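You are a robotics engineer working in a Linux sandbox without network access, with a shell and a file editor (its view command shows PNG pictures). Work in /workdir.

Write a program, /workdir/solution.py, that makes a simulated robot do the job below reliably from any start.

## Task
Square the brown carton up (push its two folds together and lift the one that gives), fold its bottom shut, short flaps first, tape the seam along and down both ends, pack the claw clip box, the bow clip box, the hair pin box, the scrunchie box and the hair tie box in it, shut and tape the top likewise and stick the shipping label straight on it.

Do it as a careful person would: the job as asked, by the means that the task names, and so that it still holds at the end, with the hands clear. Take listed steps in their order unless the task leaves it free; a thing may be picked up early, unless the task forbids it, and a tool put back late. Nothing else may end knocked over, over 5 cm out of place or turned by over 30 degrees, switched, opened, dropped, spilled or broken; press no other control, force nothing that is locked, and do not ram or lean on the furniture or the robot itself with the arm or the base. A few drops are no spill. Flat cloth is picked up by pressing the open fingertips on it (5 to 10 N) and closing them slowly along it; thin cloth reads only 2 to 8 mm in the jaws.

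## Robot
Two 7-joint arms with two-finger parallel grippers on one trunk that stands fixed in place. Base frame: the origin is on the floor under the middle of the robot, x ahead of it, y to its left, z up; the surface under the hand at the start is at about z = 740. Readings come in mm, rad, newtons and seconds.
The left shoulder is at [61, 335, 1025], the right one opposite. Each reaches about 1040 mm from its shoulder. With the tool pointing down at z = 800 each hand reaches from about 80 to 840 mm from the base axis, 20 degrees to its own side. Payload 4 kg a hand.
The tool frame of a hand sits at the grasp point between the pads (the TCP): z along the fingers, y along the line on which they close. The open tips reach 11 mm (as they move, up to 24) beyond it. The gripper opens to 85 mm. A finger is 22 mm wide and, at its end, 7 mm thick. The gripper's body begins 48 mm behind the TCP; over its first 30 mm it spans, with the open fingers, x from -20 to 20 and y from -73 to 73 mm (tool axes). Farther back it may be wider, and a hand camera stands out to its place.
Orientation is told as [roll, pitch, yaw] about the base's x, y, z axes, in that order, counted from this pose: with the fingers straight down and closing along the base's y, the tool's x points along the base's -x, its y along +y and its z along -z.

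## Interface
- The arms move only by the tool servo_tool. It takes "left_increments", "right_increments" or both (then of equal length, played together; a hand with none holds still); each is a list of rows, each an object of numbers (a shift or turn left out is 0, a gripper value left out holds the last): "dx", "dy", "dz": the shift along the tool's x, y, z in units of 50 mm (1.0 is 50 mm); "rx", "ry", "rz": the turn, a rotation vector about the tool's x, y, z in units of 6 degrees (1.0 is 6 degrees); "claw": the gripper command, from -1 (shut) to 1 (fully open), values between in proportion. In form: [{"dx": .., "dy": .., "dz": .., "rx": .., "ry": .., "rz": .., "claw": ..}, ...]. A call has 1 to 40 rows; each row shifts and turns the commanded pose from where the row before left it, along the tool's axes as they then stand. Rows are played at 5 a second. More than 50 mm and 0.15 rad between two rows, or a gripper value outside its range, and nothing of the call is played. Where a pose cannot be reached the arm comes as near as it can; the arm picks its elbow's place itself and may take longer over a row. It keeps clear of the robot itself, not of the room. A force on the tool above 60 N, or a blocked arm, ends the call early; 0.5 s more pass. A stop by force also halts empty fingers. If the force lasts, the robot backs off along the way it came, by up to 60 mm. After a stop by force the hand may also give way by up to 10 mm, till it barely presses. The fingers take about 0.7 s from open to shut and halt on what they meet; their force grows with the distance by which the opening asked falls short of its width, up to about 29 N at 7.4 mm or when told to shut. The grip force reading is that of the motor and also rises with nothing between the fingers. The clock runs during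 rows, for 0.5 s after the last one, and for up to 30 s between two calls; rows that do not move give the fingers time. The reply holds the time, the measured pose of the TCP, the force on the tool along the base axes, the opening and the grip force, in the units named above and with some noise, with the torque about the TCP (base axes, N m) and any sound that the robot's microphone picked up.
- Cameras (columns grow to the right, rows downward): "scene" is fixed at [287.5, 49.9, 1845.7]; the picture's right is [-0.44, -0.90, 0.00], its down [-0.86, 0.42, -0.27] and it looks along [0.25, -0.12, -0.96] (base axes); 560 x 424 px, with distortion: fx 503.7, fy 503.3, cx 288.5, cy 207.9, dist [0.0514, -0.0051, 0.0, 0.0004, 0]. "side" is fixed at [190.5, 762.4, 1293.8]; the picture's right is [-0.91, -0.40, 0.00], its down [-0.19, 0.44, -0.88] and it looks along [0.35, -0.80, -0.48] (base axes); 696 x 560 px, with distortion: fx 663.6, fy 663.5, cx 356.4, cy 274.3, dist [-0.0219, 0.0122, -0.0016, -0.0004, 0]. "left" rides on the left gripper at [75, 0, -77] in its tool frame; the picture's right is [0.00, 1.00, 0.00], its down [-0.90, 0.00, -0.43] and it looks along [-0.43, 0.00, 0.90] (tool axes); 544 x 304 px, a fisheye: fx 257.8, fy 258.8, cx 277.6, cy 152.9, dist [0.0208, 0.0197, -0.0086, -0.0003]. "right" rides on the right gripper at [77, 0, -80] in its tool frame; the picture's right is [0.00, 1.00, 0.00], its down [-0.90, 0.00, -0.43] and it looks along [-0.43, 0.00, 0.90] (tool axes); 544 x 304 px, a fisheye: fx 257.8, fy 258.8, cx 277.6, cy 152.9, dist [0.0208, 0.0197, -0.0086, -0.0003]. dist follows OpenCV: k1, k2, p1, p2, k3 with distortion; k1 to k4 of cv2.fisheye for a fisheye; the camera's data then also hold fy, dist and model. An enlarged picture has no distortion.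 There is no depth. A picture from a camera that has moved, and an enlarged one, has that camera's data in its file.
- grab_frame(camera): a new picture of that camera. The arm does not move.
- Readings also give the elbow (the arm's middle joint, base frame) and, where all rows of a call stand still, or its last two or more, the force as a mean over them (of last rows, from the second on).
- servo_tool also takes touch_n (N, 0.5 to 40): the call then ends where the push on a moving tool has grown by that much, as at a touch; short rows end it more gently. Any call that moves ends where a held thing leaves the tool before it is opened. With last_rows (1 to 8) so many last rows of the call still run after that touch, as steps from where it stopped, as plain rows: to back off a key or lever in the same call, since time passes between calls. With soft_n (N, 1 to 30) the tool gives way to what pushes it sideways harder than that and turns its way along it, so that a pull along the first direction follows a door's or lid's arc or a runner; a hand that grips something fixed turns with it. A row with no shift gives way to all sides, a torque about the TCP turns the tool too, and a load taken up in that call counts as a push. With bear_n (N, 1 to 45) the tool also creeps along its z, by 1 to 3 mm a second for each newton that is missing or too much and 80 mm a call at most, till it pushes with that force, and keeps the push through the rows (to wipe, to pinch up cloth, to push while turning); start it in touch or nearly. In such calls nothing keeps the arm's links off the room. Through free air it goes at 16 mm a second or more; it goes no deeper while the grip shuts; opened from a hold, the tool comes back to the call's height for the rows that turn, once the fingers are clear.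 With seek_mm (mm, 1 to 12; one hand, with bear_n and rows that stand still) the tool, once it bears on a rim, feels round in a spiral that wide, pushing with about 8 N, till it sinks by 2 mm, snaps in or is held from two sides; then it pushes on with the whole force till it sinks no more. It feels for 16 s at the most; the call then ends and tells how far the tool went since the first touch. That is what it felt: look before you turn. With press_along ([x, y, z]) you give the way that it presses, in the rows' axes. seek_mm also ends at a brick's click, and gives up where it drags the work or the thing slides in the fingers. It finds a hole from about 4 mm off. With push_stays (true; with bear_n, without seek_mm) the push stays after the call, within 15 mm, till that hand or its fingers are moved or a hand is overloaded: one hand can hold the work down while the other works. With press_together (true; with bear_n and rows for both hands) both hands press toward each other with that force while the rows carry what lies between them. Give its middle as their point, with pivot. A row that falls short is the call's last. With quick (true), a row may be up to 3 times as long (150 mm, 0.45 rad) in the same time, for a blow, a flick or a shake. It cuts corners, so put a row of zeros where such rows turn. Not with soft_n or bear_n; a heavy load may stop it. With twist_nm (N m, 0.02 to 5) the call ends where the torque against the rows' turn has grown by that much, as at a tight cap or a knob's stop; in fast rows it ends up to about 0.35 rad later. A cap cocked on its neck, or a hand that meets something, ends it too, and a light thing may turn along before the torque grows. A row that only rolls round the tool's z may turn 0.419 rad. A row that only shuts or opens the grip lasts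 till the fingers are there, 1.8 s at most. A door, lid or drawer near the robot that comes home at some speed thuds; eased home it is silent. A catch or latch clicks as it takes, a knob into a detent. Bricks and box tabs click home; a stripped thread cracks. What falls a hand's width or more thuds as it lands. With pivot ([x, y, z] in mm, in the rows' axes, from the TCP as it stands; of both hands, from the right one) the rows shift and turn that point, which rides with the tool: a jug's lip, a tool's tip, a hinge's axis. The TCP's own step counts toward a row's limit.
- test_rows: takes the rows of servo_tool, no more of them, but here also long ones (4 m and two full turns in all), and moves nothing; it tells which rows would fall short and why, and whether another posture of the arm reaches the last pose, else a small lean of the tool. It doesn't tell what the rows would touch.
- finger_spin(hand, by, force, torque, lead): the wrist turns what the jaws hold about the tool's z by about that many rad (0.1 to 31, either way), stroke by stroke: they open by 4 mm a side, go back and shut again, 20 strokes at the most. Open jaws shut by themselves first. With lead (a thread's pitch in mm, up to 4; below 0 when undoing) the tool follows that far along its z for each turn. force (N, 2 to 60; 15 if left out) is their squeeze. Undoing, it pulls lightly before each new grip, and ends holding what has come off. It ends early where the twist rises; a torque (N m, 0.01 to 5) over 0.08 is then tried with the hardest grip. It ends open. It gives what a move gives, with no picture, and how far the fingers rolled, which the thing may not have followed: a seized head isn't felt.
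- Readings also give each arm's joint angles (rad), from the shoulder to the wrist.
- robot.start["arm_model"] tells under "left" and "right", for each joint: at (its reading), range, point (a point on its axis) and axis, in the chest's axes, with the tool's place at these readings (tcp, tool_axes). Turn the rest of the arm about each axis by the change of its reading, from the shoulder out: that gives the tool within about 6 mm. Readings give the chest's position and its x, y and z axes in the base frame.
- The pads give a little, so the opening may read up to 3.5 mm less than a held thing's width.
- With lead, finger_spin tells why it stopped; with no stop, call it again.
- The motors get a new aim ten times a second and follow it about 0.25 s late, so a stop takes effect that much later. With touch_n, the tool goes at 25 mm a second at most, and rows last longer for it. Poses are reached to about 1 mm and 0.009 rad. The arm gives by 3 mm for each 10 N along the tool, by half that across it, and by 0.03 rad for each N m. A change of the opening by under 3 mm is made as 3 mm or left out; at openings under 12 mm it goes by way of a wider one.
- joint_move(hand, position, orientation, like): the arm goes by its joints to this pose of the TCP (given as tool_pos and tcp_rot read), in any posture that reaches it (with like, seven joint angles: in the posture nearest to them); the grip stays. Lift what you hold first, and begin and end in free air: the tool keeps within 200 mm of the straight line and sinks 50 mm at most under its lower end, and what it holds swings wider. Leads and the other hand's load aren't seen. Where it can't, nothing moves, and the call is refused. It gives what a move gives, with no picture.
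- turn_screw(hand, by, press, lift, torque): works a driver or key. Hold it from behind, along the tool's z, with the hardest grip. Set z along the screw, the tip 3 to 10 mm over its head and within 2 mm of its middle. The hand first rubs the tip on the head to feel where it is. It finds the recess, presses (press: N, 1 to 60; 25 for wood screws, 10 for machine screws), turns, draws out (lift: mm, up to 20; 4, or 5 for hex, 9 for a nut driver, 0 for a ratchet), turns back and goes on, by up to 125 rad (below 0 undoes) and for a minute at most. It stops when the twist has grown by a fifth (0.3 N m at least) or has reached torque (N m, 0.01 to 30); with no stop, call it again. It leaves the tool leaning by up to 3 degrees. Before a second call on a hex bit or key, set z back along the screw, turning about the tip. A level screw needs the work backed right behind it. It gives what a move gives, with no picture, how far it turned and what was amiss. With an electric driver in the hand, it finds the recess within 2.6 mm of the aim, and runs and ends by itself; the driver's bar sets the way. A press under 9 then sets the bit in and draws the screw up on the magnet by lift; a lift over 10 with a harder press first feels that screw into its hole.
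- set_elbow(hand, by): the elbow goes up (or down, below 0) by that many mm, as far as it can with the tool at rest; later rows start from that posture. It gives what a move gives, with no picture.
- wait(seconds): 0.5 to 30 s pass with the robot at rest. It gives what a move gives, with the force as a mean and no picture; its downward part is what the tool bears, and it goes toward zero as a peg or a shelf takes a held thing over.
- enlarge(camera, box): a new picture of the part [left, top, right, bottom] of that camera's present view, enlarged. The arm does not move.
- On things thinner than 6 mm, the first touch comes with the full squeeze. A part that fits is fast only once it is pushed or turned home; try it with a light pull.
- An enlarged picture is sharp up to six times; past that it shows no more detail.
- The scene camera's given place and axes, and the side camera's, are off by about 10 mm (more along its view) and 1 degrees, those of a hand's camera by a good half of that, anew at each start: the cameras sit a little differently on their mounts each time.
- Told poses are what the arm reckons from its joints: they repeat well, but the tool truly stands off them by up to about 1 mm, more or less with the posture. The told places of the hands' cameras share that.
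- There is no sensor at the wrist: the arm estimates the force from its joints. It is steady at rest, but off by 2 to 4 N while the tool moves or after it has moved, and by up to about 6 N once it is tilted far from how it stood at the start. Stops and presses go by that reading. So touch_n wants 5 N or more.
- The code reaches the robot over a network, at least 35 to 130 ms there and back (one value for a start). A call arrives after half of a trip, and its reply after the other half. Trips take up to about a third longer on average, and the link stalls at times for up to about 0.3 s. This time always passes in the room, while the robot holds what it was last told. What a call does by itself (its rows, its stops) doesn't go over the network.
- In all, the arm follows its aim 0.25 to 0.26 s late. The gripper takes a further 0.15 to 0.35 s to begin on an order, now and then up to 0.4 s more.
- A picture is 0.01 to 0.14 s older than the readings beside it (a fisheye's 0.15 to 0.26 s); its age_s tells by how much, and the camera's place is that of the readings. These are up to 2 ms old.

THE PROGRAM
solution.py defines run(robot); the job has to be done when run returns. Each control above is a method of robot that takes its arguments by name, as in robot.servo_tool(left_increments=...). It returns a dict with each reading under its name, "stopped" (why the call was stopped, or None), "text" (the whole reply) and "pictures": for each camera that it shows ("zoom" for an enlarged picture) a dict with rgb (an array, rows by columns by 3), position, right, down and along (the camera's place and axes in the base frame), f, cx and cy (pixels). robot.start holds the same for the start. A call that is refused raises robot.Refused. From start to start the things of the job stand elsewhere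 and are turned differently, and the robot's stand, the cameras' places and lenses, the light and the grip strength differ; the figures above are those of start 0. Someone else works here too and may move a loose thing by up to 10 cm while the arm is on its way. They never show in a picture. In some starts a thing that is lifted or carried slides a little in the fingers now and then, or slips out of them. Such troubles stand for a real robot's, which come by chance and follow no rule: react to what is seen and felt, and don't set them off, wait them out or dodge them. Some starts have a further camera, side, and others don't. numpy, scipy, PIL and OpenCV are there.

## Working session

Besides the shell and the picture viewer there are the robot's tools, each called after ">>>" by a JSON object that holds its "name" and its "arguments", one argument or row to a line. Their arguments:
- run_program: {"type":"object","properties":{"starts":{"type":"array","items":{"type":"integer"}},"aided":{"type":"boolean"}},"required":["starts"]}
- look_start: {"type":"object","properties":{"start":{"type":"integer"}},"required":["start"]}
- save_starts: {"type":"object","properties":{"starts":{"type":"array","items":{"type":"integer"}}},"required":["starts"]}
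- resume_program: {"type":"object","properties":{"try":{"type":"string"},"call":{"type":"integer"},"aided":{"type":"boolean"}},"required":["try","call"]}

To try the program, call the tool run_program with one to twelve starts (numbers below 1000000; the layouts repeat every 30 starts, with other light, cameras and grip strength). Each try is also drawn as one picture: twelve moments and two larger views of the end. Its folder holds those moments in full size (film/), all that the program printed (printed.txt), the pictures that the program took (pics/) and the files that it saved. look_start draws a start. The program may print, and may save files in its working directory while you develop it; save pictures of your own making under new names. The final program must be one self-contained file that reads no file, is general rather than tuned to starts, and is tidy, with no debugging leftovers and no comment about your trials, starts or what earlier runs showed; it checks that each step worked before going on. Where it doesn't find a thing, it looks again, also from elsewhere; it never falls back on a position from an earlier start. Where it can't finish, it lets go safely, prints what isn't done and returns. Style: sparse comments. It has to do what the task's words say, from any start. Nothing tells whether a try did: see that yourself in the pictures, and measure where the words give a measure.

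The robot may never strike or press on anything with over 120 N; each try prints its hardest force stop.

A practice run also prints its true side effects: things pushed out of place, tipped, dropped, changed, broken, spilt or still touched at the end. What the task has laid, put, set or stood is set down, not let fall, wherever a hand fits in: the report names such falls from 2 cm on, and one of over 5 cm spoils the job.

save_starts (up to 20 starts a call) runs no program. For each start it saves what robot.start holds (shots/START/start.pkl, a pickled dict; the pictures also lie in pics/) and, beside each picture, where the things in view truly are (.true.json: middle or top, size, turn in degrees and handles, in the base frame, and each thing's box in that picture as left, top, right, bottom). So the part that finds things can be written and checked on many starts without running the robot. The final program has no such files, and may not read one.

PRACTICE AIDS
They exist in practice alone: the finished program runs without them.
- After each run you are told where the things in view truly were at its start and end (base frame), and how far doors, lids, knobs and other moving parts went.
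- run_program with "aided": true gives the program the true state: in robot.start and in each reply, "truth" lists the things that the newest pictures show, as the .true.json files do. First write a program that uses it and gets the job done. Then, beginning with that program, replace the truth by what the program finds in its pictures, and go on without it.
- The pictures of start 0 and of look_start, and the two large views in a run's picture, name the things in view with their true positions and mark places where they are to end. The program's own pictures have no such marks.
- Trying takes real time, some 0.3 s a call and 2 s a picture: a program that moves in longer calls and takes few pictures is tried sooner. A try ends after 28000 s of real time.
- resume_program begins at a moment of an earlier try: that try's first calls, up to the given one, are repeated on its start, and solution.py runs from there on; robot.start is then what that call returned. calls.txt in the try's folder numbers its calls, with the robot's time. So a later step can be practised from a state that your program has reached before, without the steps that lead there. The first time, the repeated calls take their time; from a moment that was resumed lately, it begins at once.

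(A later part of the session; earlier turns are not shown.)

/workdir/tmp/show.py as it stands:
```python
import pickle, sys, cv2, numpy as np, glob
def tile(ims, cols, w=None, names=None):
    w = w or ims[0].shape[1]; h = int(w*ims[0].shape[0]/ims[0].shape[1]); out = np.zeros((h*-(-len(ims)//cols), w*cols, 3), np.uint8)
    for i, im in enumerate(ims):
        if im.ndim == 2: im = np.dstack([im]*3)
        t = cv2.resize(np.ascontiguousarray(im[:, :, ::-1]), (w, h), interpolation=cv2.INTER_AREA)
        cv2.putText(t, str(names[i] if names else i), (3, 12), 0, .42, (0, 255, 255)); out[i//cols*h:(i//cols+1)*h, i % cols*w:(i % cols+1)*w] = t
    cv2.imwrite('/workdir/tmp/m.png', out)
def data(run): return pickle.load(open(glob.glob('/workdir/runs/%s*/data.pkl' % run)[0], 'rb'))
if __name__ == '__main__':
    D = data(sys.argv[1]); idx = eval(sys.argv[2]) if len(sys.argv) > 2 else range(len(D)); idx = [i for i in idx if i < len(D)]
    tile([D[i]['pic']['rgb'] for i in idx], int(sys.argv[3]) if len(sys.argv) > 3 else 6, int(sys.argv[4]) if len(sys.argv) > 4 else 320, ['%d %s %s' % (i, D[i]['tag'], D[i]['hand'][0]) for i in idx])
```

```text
truly, at the start (base frame, mm): brown carton middle [525.0, 92.0, 742.0], turned -81.0 degrees; claw clip box middle [407.0, -312.0, 761.0], turned 13.0 degrees; brown carton inside top [486.0, 85.0, 818.0], turned -81.0 degrees; bow clip box middle [503.0, -295.0, 757.0], turned 8.0 degrees; hair pin box middle [416.0, -380.0, 754.0], turned 9.0 degrees; scrunchie box middle [529.0, -396.0, 761.0], turned 15.0 degrees; hair tie box middle [430.0, -442.0, 758.0], turned 12.0 degrees; shipping label middle [555.0, 476.0, 815.0], turned -110.0 degrees; white order tray middle [466.0, -368.0, 747.0], turned 11.0 degrees; brown carton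 left wall middle [520.0, 121.0, 748.0], turned to 2.0 degrees (shut 90.0, open 0.0); blue tape gun middle [500.0, 301.0, 769.0], turned -1.0 degrees; brown carton left top flap middle [599.0, 134.0, 748.0], turned to 0.0 degrees (shut 90.0, open 0.0); brown carton left bottom flap middle [441.0, 109.0, 748.0], turned to 0.0 degrees (shut 90.0, open 0.0); brown carton front top flap middle [608.0, 105.0, 742.0], turned to 0.0 degrees (shut 90.0, open 0.0); brown carton front bottom flap middle [442.0, 78.0, 742.0], turned to 0.0 degrees (shut 90.0, open 0.0); brown carton right bottom flap middle [475.0, -99.0, 744.0], turned to -0.0 degrees (shut 90.0, open 0.0)
truly, at the end (base frame, mm): brown carton middle [547.0, -72.0, 787.0], turned -139.0 degrees; claw clip box middle [514.0, -39.0, 760.0], turned 131.0 degrees; brown carton inside top [498.0, -14.0, 748.0], turned -139.0 degrees; bow clip box middle [512.0, -40.0, 790.0], turned 131.0 degrees; hair pin box middle [469.0, 14.0, 757.0], turned 41.0 degrees; scrunchie box middle [466.0, 16.0, 784.0], turned 40.0 degrees; hair tie box middle [498.0, -20.0, 817.0], turned 131.0 degrees; shipping label middle [468.0, 7.0, 835.0], turned -48.0 degrees; blue tape gun middle [498.0, 296.0, 769.0], turned 0.0 degrees; white order tray middle [466.0, -368.0, 747.0], turned 11.0 degrees; label feeder middle [587.0, 464.0, 793.0], turned -110.0 degrees; brown carton back top flap middle [468.0, 11.0, 833.0], turned to 89.8 degrees (shut 90.0, open 0.0); brown carton right top flap middle [442.0, -60.0, 827.0], turned to 92.9 degrees (shut 90.0, open 0.0); brown carton left top flap middle [548.0, 28.0, 828.0], turned to 92.4 degrees (shut 90.0, open 0.0); brown carton back wall middle [443.0, 40.0, 787.0], turned to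 92.5 degrees (shut 90.0, open 0.0); brown carton right wall middle [414.0, -85.0, 787.0], turned to 87.5 degrees (shut 90.0, open 0.0)
truly, parts that move: brown carton left wall turns from 90 (shut) to 0 (open) degrees: 2 at the start, 2 to 90.5 on the way, 87.5 at the end; brown carton left top flap turns from 90 (shut) to 0 (open) degrees: 0 at the start, 0 to 152.5 on the way, 92.4 at the end; brown carton left bottom flap turns from 90 (shut) to 0 (open) degrees: 0 at the start, 0 to 150.8 on the way, 89.7 at the end; brown carton front top flap turns from 90 (shut) to 0 (open) degrees: 0 at the start, -52.9 to 89.9 on the way, 89.8 at the end; brown carton front bottom flap turns from 90 (shut) to 0 (open) degrees: 0 at the start, 0 to 90.3 on the way, 90 at the end; brown carton right bottom flap turns from 90 (shut) to 0 (open) degrees: -0 at the start, -0 to 154.6 on the way, 89.7 at the end; brown carton back wall turns from 90 (shut) to 0 (open) degrees: 178 at the start, 48 to 178 on the way, 92.5 at the end; brown carton back bottom flap turns from 90 (shut) to 0 (open) degrees: 0 at the start, 0 to 90.4 on the way, 90 at the end
tape_seam: stopped in row 28 (left hand): the held thing left the tool; the commanded pose is now the measured one

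start 590: the program ran to its end; ended at 1590 s after 785 calls; force stops 0; side effects: none; picture: runs/115_start590/film.png
truly, at the start (base frame, mm): brown carton middle [600.0, -110.0, 742.0], turned -93.0 degrees; claw clip box middle [552.0, -574.0, 761.0], turned 111.0 degrees; brown carton inside top [561.0, -108.0, 818.0], turned -93.0 degrees; bow clip box middle [522.0, -480.0, 757.0], turned 106.0 degrees; hair pin box middle [618.0, -556.0, 754.0], turned 107.0 degrees; scrunchie box middle [619.0, -441.0, 761.0], turned 113.0 degrees; hair tie box middle [678.0, -533.0, 758.0], turned 110.0 degrees; shipping label middle [632.0, 325.0, 815.0], turned -64.0 degrees; brown carton left bottom flap middle [522.0, -77.0, 748.0], turned to 0.0 degrees (shut 90.0, open 0.0); white order tray middle [599.0, -507.0, 747.0], turned 109.0 degrees; brown carton front bottom flap middle [516.0, -106.0, 742.0], turned to 0.0 degrees (shut 90.0, open 0.0); brown carton left wall middle [602.0, -80.0, 748.0], turned to 2.0 degrees (shut 90.0, open 0.0); brown carton back bottom flap middle [510.0, -256.0, 751.0], turned to 0.0 degrees (shut 90.0, open 0.0); brown carton right bottom flap middle [512.0, -286.0, 744.0], turned to -0.0 degrees (shut 90.0, open 0.0); brown carton left top flap middle [681.0, -84.0, 748.0], turned to 0.0 degrees (shut 90.0, open 0.0); brown carton back wall middle [593.0, -260.0, 751.0], turned to 178.0 degrees (shut 90.0, open 0.0)
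truly, at the end (base frame, mm): brown carton middle [578.0, -134.0, 788.0], turned -132.0 degrees; claw clip box middle [537.0, -106.0, 761.0], turned 138.0 degrees; brown carton inside top [521.0, -83.0, 748.0], turned -132.0 degrees; bow clip box middle [539.0, -105.0, 790.0], turned 138.0 degrees; hair pin box middle [490.0, -60.0, 757.0], turned 48.0 degrees; scrunchie box middle [487.0, -57.0, 784.0], turned 48.0 degrees; hair tie box middle [526.0, -91.0, 817.0], turned 138.0 degrees; shipping label middle [488.0, -63.0, 835.0], turned -41.0 degrees; brown carton right top flap middle [472.0, -135.0, 827.0], turned to 93.1 degrees (shut 90.0, open 0.0); brown carton right wall middle [448.0, -164.0, 787.0], turned to 87.8 degrees (shut 90.0, open 0.0); label feeder middle [663.0, 340.0, 793.0], turned -64.0 degrees; white order tray middle [599.0, -507.0, 747.0], turned 109.0 degrees; brown carton front top flap middle [550.0, -109.0, 833.0], turned to 90.2 degrees (shut 90.0, open 0.0); blue tape gun middle [613.0, 187.0, 769.0], turned 0.0 degrees; brown carton back top flap middle [489.0, -61.0, 833.0], turned to 90.2 degrees (shut 90.0, open 0.0)
truly, parts that move: brown carton left bottom flap turns from 90 (shut) to 0 (open) degrees: 0 at the start, 0 to 148.5 on the way, 89.7 at the end; brown carton front bottom flap turns from 90 (shut) to 0 (open) degrees: 0 at the start, 0 to 90.3 on the way, 89.9 at the end; brown carton left wall turns from 90 (shut) to 0 (open) degrees: 2 at the start, 2 to 90.8 on the way, 87.8 at the end; brown carton back bottom flap turns from 90 (shut) to 0 (open) degrees: 0 at the start, 0 to 90.3 on the way, 89.9 at the end; brown carton right bottom flap turns from 90 (shut) to 0 (open) degrees: -0 at the start, -0 to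 155.3 on the way, 89.7 at the end; brown carton left top flap turns from 90 (shut) to 0 (open) degrees: 0 at the start, 0 to 151.9 on the way, 92.1 at the end; brown carton back wall turns from 90 (shut) to 0 (open) degrees: 178 at the start, 47.6 to 178 on the way, 92.2 at the end; brown carton right wall turns from 90 (shut) to 0 (open) degrees: 2 at the start, 2 to 132.4 on the way, 87.8 at the end

start 593: the program ran to its end; ended at 1637 s after 823 calls; force stops 0; side effects: none; picture: runs/115_start593/film.png
truly, at the start (base frame, mm): brown carton middle [500.0, -21.0, 742.0], turned -98.0 degrees; claw clip box middle [611.0, -551.0, 761.0], turned -174.0 degrees; brown carton inside top [461.0, -16.0, 818.0], turned -98.0 degrees; bow clip box middle [513.0, -557.0, 757.0], turned -179.0 degrees; hair pin box middle [610.0, -483.0, 754.0], turned -178.0 degrees; scrunchie box middle [500.0, -453.0, 761.0], turned -172.0 degrees; hair tie box middle [604.0, -420.0, 758.0], turned -175.0 degrees; shipping label middle [552.0, 383.0, 815.0], turned -122.0 degrees; brown carton left bottom flap middle [425.0, 19.0, 748.0], turned to 0.0 degrees (shut 90.0, open 0.0); brown carton front bottom flap middle [417.0, -10.0, 742.0], turned to 0.0 degrees (shut 90.0, open 0.0); brown carton left wall middle [504.0, 9.0, 748.0], turned to 2.0 degrees (shut 90.0, open 0.0); brown carton back bottom flap middle [397.0, -159.0, 751.0], turned to 0.0 degrees (shut 90.0, open 0.0); brown carton left top flap middle [584.0, -2.0, 748.0], turned to 0.0 degrees (shut 90.0, open 0.0); brown carton back wall middle [480.0, -170.0, 751.0], turned to 178.0 degrees (shut 90.0, open 0.0); brown carton right bottom flap middle [397.0, -189.0, 744.0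], turned to -0.0 degrees (shut 90.0, open 0.0); brown carton front top flap middle [583.0, -32.0, 742.0], turned to 0.0 degrees (shut 90.0, open 0.0)
truly, at the end (base frame, mm): brown carton middle [558.0, -175.0, 787.0], turned -120.0 degrees; claw clip box middle [514.0, -154.0, 761.0], turned -30.0 degrees; brown carton inside top [492.0, -136.0, 748.0], turned -120.0 degrees; hair pin box middle [457.0, -120.0, 757.0], turned 60.0 degrees; scrunchie box middle [453.0, -117.0, 784.0], turned -120.0 degrees; hair tie box middle [498.0, -142.0, 817.0], turned -31.0 degrees; shipping label middle [458.0, -126.0, 835.0], turned -29.0 degrees; brown carton right top flap middle [455.0, -197.0, 828.0], turned to 92.2 degrees (shut 90.0, open 0.0); brown carton right wall middle [437.0, -230.0, 787.0], turned to 87.8 degrees (shut 90.0, open 0.0); label feeder middle [581.0, 365.0, 793.0], turned -122.0 degrees; brown carton front top flap middle [525.0, -155.0, 833.0], turned to 90.1 degrees (shut 90.0, open 0.0); blue tape gun middle [524.0, 179.0, 769.0], turned -2.0 degrees; brown carton back top flap middle [456.0, -121.0, 833.0], turned to 90.1 degrees (shut 90.0, open 0.0); white order tray middle [560.0, -487.0, 747.0], turned -176.0 degrees; brown carton right bottom flap middle [455.0, -197.0, 745.0], turned to 89.7 degrees (shut 90.0, open 0.0); brown carton left top flap middle [526.0, -79.0, 827.0], turned to 92.5 degrees (shut 90.0, open 0.0)
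truly, parts that move: brown carton left bottom flap turns from 90 (shut) to 0 (open) degrees: 0 at the start, 0 to 144.4 on the way, 89.7 at the end; brown carton front bottom flap turns from 90 (shut) to 0 (open) degrees: 0 at the start, 0 to 90.3 on the way, 90 at the end; brown carton left wall turns from 90 (shut) to 0 (open) degrees: 2 at the start, 2 to 90.3 on the way, 87.8 at the end; brown carton back bottom flap turns from 90 (shut) to 0 (open) degrees: 0 at the start, 0 to 90.3 on the way, 90 at the end; brown carton left top flap turns from 90 (shut) to 0 (open) degrees: 0 at the start, 0 to 152.8 on the way, 92.5 at the end; brown carton back wall turns from 90 (shut) to 0 (open) degrees: 178 at the start, 48.3 to 178 on the way, 92.2 at the end; brown carton right bottom flap turns from 90 (shut) to 0 (open) degrees: -0 at the start, -0 to 158.4 on the way, 89.7 at the end; brown carton front top flap turns from 90 (shut) to 0 (open) degrees: 0 at the start, -56.4 to 90.2 on the way, 90.1 at the end
turn_to: the left arm has no clear way

start 597: the program ran to its end; ended at 1861 s after 936 calls; force stops 0; side effects: none; picture: runs/115_start597/film.png
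truly, at the start (base frame, mm): brown carton middle [395.0, -72.0, 742.0], turned -80.0 degrees; claw clip box middle [360.0, -456.0, 761.0], turned 13.0 degrees; brown carton inside top [355.0, -79.0, 818.0], turned -80.0 degrees; bow clip box middle [456.0, -439.0, 757.0], turned 8.0 degrees; hair pin box middle [369.0, -523.0, 754.0], turned 9.0 degrees; scrunchie box middle [482.0, -540.0, 761.0], turned 15.0 degrees; hair tie box middle [383.0, -586.0, 758.0], turned 12.0 degrees; shipping label middle [436.0, 317.0, 815.0], turned -117.0 degrees; white order tray middle [419.0, -511.0, 747.0], turned 11.0 degrees; brown carton left top flap middle [468.0, -29.0, 748.0], turned to 0.0 degrees (shut 90.0, open 0.0); brown carton front top flap middle [477.0, -59.0, 742.0], turned to 0.0 degrees (shut 90.0, open 0.0); brown carton left wall middle [390.0, -43.0, 748.0], turned to 2.0 degrees (shut 90.0, open 0.0); brown carton back top flap middle [502.0, -206.0, 751.0], turned to 0.0 degrees (shut 90.0, open 0.0); brown carton back wall middle [419.0, -220.0, 751.0], turned to 178.0 degrees (shut 90.0, open 0.0); brown carton left bottom flap middle [311.0, -56.0, 748.0], turned to 0.0 degrees (shut 90.0, open 0.0); brown carton front bottom flap middle [312.0, -86.0, 742.0], turned to 0.0 degrees (shut 90.0, open 0.0)
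truly, at the end (base frame, mm): brown carton middle [528.0, -195.0, 788.0], turned -121.0 degrees; claw clip box middle [483.0, -172.0, 761.0], turned 149.0 degrees; brown carton inside top [462.0, -156.0, 748.0], turned -121.0 degrees; bow clip box middle [487.0, -173.0, 790.0], turned 150.0 degrees; hair pin box middle [428.0, -138.0, 757.0], turned 59.0 degrees; scrunchie box middle [421.0, -136.0, 784.0], turned 60.0 degrees; hair tie box middle [466.0, -161.0, 817.0], turned 150.0 degrees; shipping label middle [428.0, -145.0, 835.0], turned -30.0 degrees; label feeder middle [466.0, 302.0, 793.0], turned -117.0 degrees; brown carton right top flap middle [424.0, -217.0, 828.0], turned to 91.3 degrees (shut 90.0, open 0.0); brown carton right wall middle [406.0, -251.0, 787.0], turned to 87.9 degrees (shut 90.0, open 0.0); brown carton front top flap middle [495.0, -176.0, 833.0], turned to 90.0 degrees (shut 90.0, open 0.0); blue tape gun middle [419.0, 174.0, 769.0], turned -1.0 degrees; brown carton back top flap middle [425.0, -141.0, 833.0], turned to 90.1 degrees (shut 90.0, open 0.0); white order tray middle [419.0, -511.0, 747.0], turned 11.0 degrees; brown carton right bottom flap middle [424.0, -217.0, 745.0], turned to 89.7 degrees (shut 90.0, open 0.0)
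truly, parts that move: brown carton left top flap turns from 90 (shut) to 0 (open) degrees: 0 at the start, 0 to 152.9 on the way, 92.7 at the end; brown carton front top flap turns from 90 (shut) to 0 (open) degrees: 0 at the start, -58 to 90.1 on the way, 90 at the end; brown carton left wall turns from 90 (shut) to 0 (open) degrees: 2 at the start, 2 to 90.7 on the way, 87.9 at the end; brown carton back top flap turns from 90 (shut) to 0 (open) degrees: 0 at the start, -56.5 to 90.3 on the way, 90.1 at the end; brown carton back wall turns from 90 (shut) to 0 (open) degrees: 178 at the start, 47.6 to 178 on the way, 92.1 at the end; brown carton left bottom flap turns from 90 (shut) to 0 (open) degrees: 0 at the start, 0 to 146.4 on the way, 89.7 at the end; brown carton front bottom flap turns from 90 (shut) to 0 (open) degrees: 0 at the start, 0 to 90.3 on the way, 90 at the end; brown carton right wall turns from 90 (shut) to 0 (open) degrees: 2 at the start, 2 to 132.4 on the way, 87.9 at the end
square_up: a finger met something beside the fold
square_up: a finger met something beside the fold
square_up: a finger met something beside the fold
square_up: a finger met something beside the fold
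square_up: a finger met something beside the fold

start 599: the program ran to its end; ended at 1681 s after 819 calls; force stops 0; side effects: none; picture: runs/115_start599/film.png
truly, at the start (base frame, mm): brown carton middle [569.0, -12.0, 742.0], turned -81.0 degrees; claw clip box middle [560.0, -477.0, 761.0], turned 177.0 degrees; brown carton inside top [530.0, -18.0, 818.0], turned -81.0 degrees; bow clip box middle [462.0, -465.0, 757.0], turned 172.0 degrees; hair pin box middle [570.0, -409.0, 754.0], turned 173.0 degrees; scrunchie box middle [466.0, -361.0, 761.0], turned 179.0 degrees; hair tie box middle [574.0, -345.0, 758.0], turned 176.0 degrees; shipping label middle [608.0, 419.0, 815.0], turned -95.0 degrees; brown carton left bottom flap middle [485.0, 5.0, 748.0], turned to 0.0 degrees (shut 90.0, open 0.0); brown carton front bottom flap middle [486.0, -25.0, 742.0], turned to 0.0 degrees (shut 90.0, open 0.0); brown carton back bottom flap middle [509.0, -173.0, 751.0], turned to 0.0 degrees (shut 90.0, open 0.0); brown carton left wall middle [564.0, 18.0, 748.0], turned to 2.0 degrees (shut 90.0, open 0.0); white order tray middle [518.0, -406.0, 747.0], turned 175.0 degrees; brown carton back wall middle [592.0, -160.0, 751.0], turned to 178.0 degrees (shut 90.0, open 0.0); blue tape gun middle [522.0, 239.0, 769.0], turned 1.0 degrees; brown carton left top flap middle [643.0, 30.0, 748.0], turned to 0.0 degrees (shut 90.0, open 0.0)
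truly, at the end (base frame, mm): brown carton middle [557.0, -116.0, 787.0], turned -133.0 degrees; claw clip box middle [524.0, -86.0, 761.0], turned -43.0 degrees; brown carton inside top [501.0, -64.0, 748.0], turned -133.0 degrees; bow clip box middle [525.0, -88.0, 790.0], turned -42.0 degrees; hair pin box middle [470.0, -41.0, 757.0], turned 48.0 degrees; scrunchie box middle [468.0, -38.0, 784.0], turned 48.0 degrees; hair tie box middle [506.0, -72.0, 817.0], turned -43.0 degrees; shipping label middle [471.0, -43.0, 835.0], turned -42.0 degrees; blue tape gun middle [517.0, 239.0, 769.0], turned 2.0 degrees; white order tray middle [519.0, -403.0, 747.0], turned 174.0 degrees; brown carton right top flap middle [453.0, -115.0, 827.0], turned to 92.8 degrees (shut 90.0, open 0.0); label feeder middle [642.0, 415.0, 793.0], turned -95.0 degrees; brown carton right wall middle [428.0, -143.0, 787.0], turned to 89.2 degrees (shut 90.0, open 0.0); brown carton front top flap middle [529.0, -90.0, 833.0], turned to 89.9 degrees (shut 90.0, open 0.0)
truly, parts that move: brown carton left bottom flap turns from 90 (shut) to 0 (open) degrees: 0 at the start, 0 to 158.1 on the way, 89.7 at the end; brown carton front bottom flap turns from 90 (shut) to 0 (open) degrees: 0 at the start, 0 to 90.3 on the way, 90 at the end; brown carton back bottom flap turns from 90 (shut) to 0 (open) degrees: 0 at the start, 0 to 90.3 on the way, 90 at the end; brown carton left wall turns from 90 (shut) to 0 (open) degrees: 2 at the start, 2 to 90.8 on the way, 89.2 at the end; brown carton back wall turns from 90 (shut) to 0 (open) degrees: 178 at the start, 47.7 to 178 on the way, 90.8 at the end; brown carton left top flap turns from 90 (shut) to 0 (open) degrees: 0 at the start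, 0 to 151 on the way, 91.5 at the end; brown carton back top flap turns from 90 (shut) to 0 (open) degrees: 0 at the start, -55.7 to 90 on the way, 90 at the end; brown carton front top flap turns from 90 (shut) to 0 (open) degrees: 0 at the start, -56.6 to 90 on the way, 89.9 at the end

start 601: the program ran to its end; ended at 1743 s after 862 calls; force stops 0; side effects: none; picture: runs/115_start601/film.png
truly, at the start (base frame, mm): brown carton middle [383.0, -13.0, 742.0], turned -76.0 degrees; claw clip box middle [394.0, -438.0, 761.0], turned 43.0 degrees; brown carton inside top [345.0, -23.0, 818.0], turned -76.0 degrees; bow clip box middle [470.0, -375.0, 757.0], turned 38.0 degrees; hair pin box middle [436.0, -492.0, 754.0], turned 39.0 degrees; scrunchie box middle [542.0, -450.0, 761.0], turned 45.0 degrees; hair tie box middle [479.0, -539.0, 758.0], turned 42.0 degrees; shipping label middle [467.0, 376.0, 815.0], turned -100.0 degrees; brown carton left wall middle [376.0, 16.0, 748.0], turned to 2.0 degrees (shut 90.0, open 0.0); white order tray middle [474.0, -456.0, 747.0], turned 41.0 degrees; brown carton left bottom flap middle [298.0, -3.0, 748.0], turned to 0.0 degrees (shut 90.0, open 0.0); brown carton left top flap middle [454.0, 35.0, 748.0], turned to 0.0 degrees (shut 90.0, open 0.0); brown carton front bottom flap middle [302.0, -33.0, 742.0], turned to 0.0 degrees (shut 90.0, open 0.0); brown carton front top flap middle [464.0, 7.0, 742.0], turned to 0.0 degrees (shut 90.0, open 0.0); brown carton back wall middle [419.0, -159.0, 751.0], turned to 178.0 degrees (shut 90.0, open 0.0); brown carton back bottom flap middle [337.0, -179.0, 751.0], turned to 0.0 degrees (shut 90.0, open 0.0)
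truly, at the end (base frame, mm): brown carton middle [537.0, -160.0, 788.0], turned -120.0 degrees; claw clip box middle [493.0, -140.0, 761.0], turned 150.0 degrees; brown carton inside top [471.0, -122.0, 748.0], turned -120.0 degrees; bow clip box middle [496.0, -141.0, 790.0], turned 150.0 degrees; hair pin box middle [436.0, -106.0, 757.0], turned -121.0 degrees; scrunchie box middle [433.0, -103.0, 784.0], turned 59.0 degrees; hair tie box middle [475.0, -129.0, 817.0], turned 150.0 degrees; shipping label middle [437.0, -113.0, 835.0], turned -30.0 degrees; label feeder middle [501.0, 371.0, 793.0], turned -100.0 degrees; brown carton right top flap middle [433.0, -183.0, 828.0], turned to 92.5 degrees (shut 90.0, open 0.0); blue tape gun middle [409.0, 190.0, 769.0], turned -6.0 degrees; brown carton right wall middle [415.0, -217.0, 787.0], turned to 87.5 degrees (shut 90.0, open 0.0); white order tray middle [474.0, -456.0, 747.0], turned 41.0 degrees; brown carton front top flap middle [504.0, -141.0, 833.0], turned to 90.1 degrees (shut 90.0, open 0.0); brown carton back top flap middle [435.0, -108.0, 833.0], turned to 90.2 degrees (shut 90.0, open 0.0); brown carton left top flap middle [505.0, -66.0, 828.0], turned to 91.8 degrees (shut 90.0, open 0.0)
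truly, parts that move: brown carton left wall turns from 90 (shut) to 0 (open) degrees: 2 at the start, 2 to 90.1 on the way, 87.5 at the end; brown carton left bottom flap turns from 90 (shut) to 0 (open) degrees: 0 at the start, 0 to 144.6 on the way, 89.7 at the end; brown carton left top flap turns from 90 (shut) to 0 (open) degrees: 0 at the start, 0 to 151.6 on the way, 91.8 at the end; brown carton front bottom flap turns from 90 (shut) to 0 (open) degrees: 0 at the start, 0 to 90.3 on the way, 90 at the end; brown carton front top flap turns from 90 (shut) to 0 (open) degrees: 0 at the start, -60.5 to 90.3 on the way, 90.1 at the end; brown carton back wall turns from 90 (shut) to 0 (open) degrees: 178 at the start, 48.1 to 178 on the way, 92.5 at the end; brown carton back bottom flap turns from 90 (shut) to 0 (open) degrees: 0 at the start, 0 to 90.3 on the way, 89.9 at the end; brown carton back top flap turns from 90 (shut) to 0 (open) degrees: 0 at the start, -49 to 90.4 on the way, 90.2 at the end
pack: the hair tie box is not where it was

start 603: the program ran to its end; ended at 1601 s after 800 calls; force stops 0; side effects: none; picture: runs/115_start603/film.png
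truly, at the start (base frame, mm): brown carton middle [474.0, -54.0, 742.0], turned -96.0 degrees; claw clip box middle [339.0, -457.0, 761.0], turned 77.0 degrees; brown carton inside top [435.0, -50.0, 818.0], turned -96.0 degrees; bow clip box middle [367.0, -363.0, 757.0], turned 72.0 degrees; hair pin box middle [404.0, -479.0, 754.0], turned 73.0 degrees; scrunchie box middle [469.0, -385.0, 761.0], turned 79.0 degrees; hair tie box middle [466.0, -494.0, 758.0], turned 76.0 degrees; shipping label middle [509.0, 333.0, 815.0], turned -81.0 degrees; brown carton left bottom flap middle [398.0, -16.0, 748.0], turned to 0.0 degrees (shut 90.0, open 0.0); brown carton front bottom flap middle [391.0, -46.0, 742.0], turned to 0.0 degrees (shut 90.0, open 0.0); brown carton left wall middle [477.0, -24.0, 748.0], turned to 2.0 degrees (shut 90.0, open 0.0); white order tray middle [416.0, -428.0, 747.0], turned 75.0 degrees; brown carton left top flap middle [557.0, -32.0, 748.0], turned to 0.0 degrees (shut 90.0, open 0.0); brown carton back bottom flap middle [376.0, -195.0, 751.0], turned to 0.0 degrees (shut 90.0, open 0.0); brown carton front top flap middle [558.0, -62.0, 742.0], turned to 0.0 degrees (shut 90.0, open 0.0); brown carton back wall middle [460.0, -203.0, 751.0], turned to 178.0 degrees (shut 90.0, open 0.0)
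truly, at the end (base frame, mm): brown carton middle [547.0, -150.0, 788.0], turned -125.0 degrees; claw clip box middle [504.0, -126.0, 761.0], turned 145.0 degrees; brown carton inside top [484.0, -107.0, 748.0], turned -125.0 degrees; bow clip box middle [507.0, -128.0, 790.0], turned 146.0 degrees; hair pin box middle [453.0, -88.0, 757.0], turned -125.0 degrees; scrunchie box middle [447.0, -85.0, 784.0], turned -35.0 degrees; hair tie box middle [490.0, -113.0, 817.0], turned 145.0 degrees; shipping label middle [450.0, -92.0, 835.0], turned -35.0 degrees; label feeder middle [543.0, 339.0, 793.0], turned -81.0 degrees; white order tray middle [416.0, -428.0, 747.0], turned 75.0 degrees; brown carton right top flap middle [443.0, -164.0, 827.0], turned to 93.1 degrees (shut 90.0, open 0.0); blue tape gun middle [481.0, 188.0, 769.0], turned 1.0 degrees; brown carton right wall middle [422.0, -196.0, 787.0], turned to 88.6 degrees (shut 90.0, open 0.0); brown carton front top flap middle [515.0, -129.0, 833.0], turned to 90.2 degrees (shut 90.0, open 0.0); brown carton back top flap middle [450.0, -87.0, 833.0], turned to 90.2 degrees (shut 90.0, open 0.0); brown carton right bottom flap middle [443.0, -164.0, 746.0], turned to 89.7 degrees (shut 90.0, open 0.0)
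truly, parts that move: brown carton left bottom flap turns from 90 (shut) to 0 (open) degrees: 0 at the start, 0 to 144.1 on the way, 89.7 at the end; brown carton front bottom flap turns from 90 (shut) to 0 (open) degrees: 0 at the start, 0 to 90.4 on the way, 89.9 at the end; brown carton left wall turns from 90 (shut) to 0 (open) degrees: 2 at the start, 2 to 90.9 on the way, 88.6 at the end; brown carton left top flap turns from 90 (shut) to 0 (open) degrees: 0 at the start, 0 to 148.7 on the way, 90.1 at the end; brown carton back bottom flap turns from 90 (shut) to 0 (open) degrees: 0 at the start, 0 to 90.3 on the way, 89.9 at the end; brown carton front top flap turns from 90 (shut) to 0 (open) degrees: 0 at the start, -47.4 to 90.3 on the way, 90.2 at the end; brown carton back wall turns from 90 (shut) to 0 (open) degrees: 178 at the start, 47.6 to 178 on the way, 91.4 at the end; brown carton right wall turns from 90 (shut) to 0 (open) degrees: 2 at the start, 2 to 132.4 on the way, 88.6 at the end

start 613: the program ran to its end; ended at 1689 s after 852 calls; force stops 0; side effects: none; picture: runs/115_start613/film.png
truly, at the start (base frame, mm): brown carton middle [440.0, 16.0, 742.0], turned -98.0 degrees; claw clip box middle [645.0, -408.0, 761.0], turned -163.0 degrees; brown carton inside top [401.0, 21.0, 818.0], turned -98.0 degrees; bow clip box middle [550.0, -431.0, 757.0], turned -168.0 degrees; hair pin box middle [632.0, -341.0, 754.0], turned -167.0 degrees; scrunchie box middle [518.0, -332.0, 761.0], turned -161.0 degrees; hair tie box middle [614.0, -280.0, 758.0], turned -164.0 degrees; shipping label middle [477.0, 453.0, 815.0], turned -103.0 degrees; brown carton left wall middle [444.0, 45.0, 748.0], turned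 to 2.0 degrees (shut 90.0, open 0.0); brown carton left bottom flap middle [365.0, 57.0, 748.0], turned to 0.0 degrees (shut 90.0, open 0.0); blue tape gun middle [483.0, 261.0, 769.0], turned -15.0 degrees; brown carton left top flap middle [523.0, 34.0, 748.0], turned to 0.0 degrees (shut 90.0, open 0.0); brown carton front bottom flap middle [357.0, 28.0, 742.0], turned to 0.0 degrees (shut 90.0, open 0.0); white order tray middle [582.0, -356.0, 747.0], turned -165.0 degrees; brown carton front top flap middle [523.0, 4.0, 742.0], turned to 0.0 degrees (shut 90.0, open 0.0); brown carton back top flap middle [501.0, -145.0, 751.0], turned to 0.0 degrees (shut 90.0, open 0.0)
truly, at the end (base frame, mm): brown carton middle [547.0, -104.0, 788.0], turned -132.0 degrees; claw clip box middle [509.0, -76.0, 761.0], turned -42.0 degrees; brown carton inside top [489.0, -52.0, 748.0], turned -132.0 degrees; bow clip box middle [508.0, -77.0, 790.0], turned -42.0 degrees; hair pin box middle [459.0, -34.0, 757.0], turned 47.0 degrees; scrunchie box middle [453.0, -28.0, 784.0], turned -43.0 degrees; hair tie box middle [492.0, -62.0, 817.0], turned -43.0 degrees; shipping label middle [454.0, -36.0, 835.0], turned -40.0 degrees; blue tape gun middle [479.0, 260.0, 769.0], turned -15.0 degrees; label feeder middle [510.0, 446.0, 793.0], turned -103.0 degrees; brown carton right top flap middle [440.0, -105.0, 826.0], turned to 94.1 degrees (shut 90.0, open 0.0); white order tray middle [583.0, -352.0, 747.0], turned -166.0 degrees; brown carton right wall middle [416.0, -134.0, 787.0], turned to 87.5 degrees (shut 90.0, open 0.0); brown carton front top flap middle [518.0, -78.0, 833.0], turned to 90.2 degrees (shut 90.0, open 0.0); brown carton back top flap middle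 [456.0, -31.0, 833.0], turned to 90.2 degrees (shut 90.0, open 0.0); brown carton left top flap middle [534.0, -5.0, 829.0], turned to 90.4 degrees (shut 90.0, open 0.0)
truly, parts that move: brown carton left wall turns from 90 (shut) to 0 (open) degrees: 2 at the start, 2 to 89.9 on the way, 87.5 at the end; brown carton left bottom flap turns from 90 (shut) to 0 (open) degrees: 0 at the start, 0 to 145.7 on the way, 89.7 at the end; brown carton left top flap turns from 90 (shut) to 0 (open) degrees: 0 at the start, 0 to 149.3 on the way, 90.4 at the end; brown carton front bottom flap turns from 90 (shut) to 0 (open) degrees: 0 at the start, 0 to 90.3 on the way, 90 at the end; brown carton front top flap turns from 90 (shut) to 0 (open) degrees: 0 at the start, -49.6 to 90.3 on the way, 90.2 at the end; brown carton back top flap turns from 90 (shut) to 0 (open) degrees: 0 at the start, -58.5 to 90.4 on the way, 90.2 at the end; brown carton right wall turns from 90 (shut) to 0 (open) degrees: 2 at the start, 2 to 131.5 on the way, 87.5 at the end; brown carton back wall turns from 90 (shut) to 0 (open) degrees: 178 at the start, 48.5 to 178 on the way, 92.5 at the end
pack: the scrunchie box is not where it was

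start 622: the program ran to its end; ended at 1791 s after 903 calls; force stops 0; side effects: none; picture: runs/115_start622/film.png
truly, at the start (base frame, mm): claw clip box middle [409.0, -443.0, 761.0], turned 86.0 degrees; brown carton inside top [483.0, -24.0, 818.0], turned -88.0 degrees; bow clip box middle [421.0, -345.0, 757.0], turned 81.0 degrees; hair pin box middle [476.0, -453.0, 754.0], turned 82.0 degrees; scrunchie box middle [525.0, -350.0, 761.0], turned 88.0 degrees; hair tie box middle [540.0, -458.0, 758.0], turned 85.0 degrees; shipping label middle [577.0, 378.0, 815.0], turned -125.0 degrees; blue tape gun middle [516.0, 177.0, 769.0], turned -1.0 degrees; brown carton left wall middle [522.0, 7.0, 748.0], turned to 2.0 degrees (shut 90.0, open 0.0); brown carton left top flap middle [602.0, 10.0, 748.0], turned to 0.0 degrees (shut 90.0, open 0.0); brown carton left bottom flap middle [442.0, 5.0, 748.0], turned to 0.0 degrees (shut 90.0, open 0.0); white order tray middle [479.0, -401.0, 747.0], turned 84.0 degrees; brown carton front top flap middle [607.0, -20.0, 742.0], turned to 0.0 degrees (shut 90.0, open 0.0); brown carton front bottom flap middle [439.0, -25.0, 742.0], turned to 0.0 degrees (shut 90.0, open 0.0); brown carton right bottom flap middle [449.0, -205.0, 744.0], turned to -0.0 degrees (shut 90.0, open 0.0); label feeder middle [605.0, 359.0, 793.0], turned -125.0 degrees
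truly, at the end (base frame, mm): brown carton middle [534.0, -123.0, 787.0], turned -133.0 degrees; claw clip box middle [499.0, -94.0, 761.0], turned 138.0 degrees; brown carton inside top [477.0, -72.0, 748.0], turned -133.0 degrees; bow clip box middle [498.0, -96.0, 790.0], turned 137.0 degrees; hair pin box middle [444.0, -47.0, 757.0], turned -133.0 degrees; scrunchie box middle [440.0, -45.0, 784.0], turned 47.0 degrees; hair tie box middle [482.0, -79.0, 817.0], turned 137.0 degrees; shipping label middle [446.0, -56.0, 835.0], turned -41.0 degrees; white order tray middle [479.0, -401.0, 747.0], turned 84.0 degrees; label feeder middle [605.0, 359.0, 793.0], turned -125.0 degrees; blue tape gun middle [521.0, 192.0, 769.0], turned -7.0 degrees; brown carton right top flap middle [428.0, -123.0, 827.0], turned to 92.7 degrees (shut 90.0, open 0.0); brown carton right wall middle [403.0, -152.0, 787.0], turned to 87.7 degrees (shut 90.0, open 0.0); brown carton front top flap middle [506.0, -98.0, 833.0], turned to 90.0 degrees (shut 90.0, open 0.0); brown carton back top flap middle [445.0, -50.0, 833.0], turned to 90.1 degrees (shut 90.0, open 0.0)
truly, parts that move: brown carton left wall turns from 90 (shut) to 0 (open) degrees: 2 at the start, 2 to 91.2 on the way, 87.7 at the end; brown carton left top flap turns from 90 (shut) to 0 (open) degrees: 0 at the start, 0 to 151.8 on the way, 92 at the end; brown carton left bottom flap turns from 90 (shut) to 0 (open) degrees: 0 at the start, 0 to 150.8 on the way, 89.7 at the end; brown carton front top flap turns from 90 (shut) to 0 (open) degrees: 0 at the start, -59.2 to 90.1 on the way, 90 at the end; brown carton front bottom flap turns from 90 (shut) to 0 (open) degrees: 0 at the start, 0 to 90.4 on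 the way, 90 at the end; brown carton right bottom flap turns from 90 (shut) to 0 (open) degrees: -0 at the start, -0 to 152.6 on the way, 89.7 at the end; brown carton back wall turns from 90 (shut) to 0 (open) degrees: 178 at the start, 48.2 to 178 on the way, 92.3 at the end; brown carton back top flap turns from 90 (shut) to 0 (open) degrees: 0 at the start, -47.4 to 90.2 on the way, 90.1 at the end
square_up: a finger met something beside the fold
square_up: a finger met something beside the fold
square_up: a finger met something beside the fold
square_up: a finger met something beside the fold
```

```bash
cd /workdir && cmp solution.py /tmp/final_f.py && cat tmp/v.py && python3 tmp/v.py 115 && wc solution.py
```

```text
import sys, glob, json, cv2, numpy as np; sys.path.insert(0,'tmp')
from show import tile
ims=[]; names=[]
def crop(f,w=230,h=180):
    im=cv2.imread(f[:-4]+'png')[:,:,::-1]; j=json.load(open(f)); x,y=int(j['cx']),int(j['cy'])
    im=im[y-h//2:y+h//2,x-w//2:x+w//2].astype(float); return np.uint8(np.clip(im*200/np.percentile(im,97),0,255))
for d in sorted(x for a in sys.argv[1:] for x in glob.glob('runs/%s*'%a)):
    F=sorted((f for f in glob.glob(d+'/pics/*.json') if 'true' not in f and ('left' in f or 'right' in f)), key=lambda f:int(f.split('/')[-1].split('_')[0])); J=[json.load(open(f)) for f in F]
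    ends=[i for i,j in enumerate(J[:-1]) if all(abs(J[k]['along'][2]+.769)<.015 for k in (i,i+1)) and 'left' in F[i] and 'right' in F[i+1]]
    for z,tag in ((1058,'bottom'),(984,'top')):
        e=[i for i in ends if abs(J[i]['position'][2]-z)<10]
        for k,n in ((-1,'%s %s x%d'%(d[-3:],tag,len(e))),(0,''),(1,'')):
            ims.append(crop(F[e[-1]+k]) if e else np.zeros((180,230,3),np.uint8)); names.append(n)
    ims.append(crop(F[-1])); names.append('end')
tile(ims,7,170,names)
 2010  9851 91434 solution.py
```

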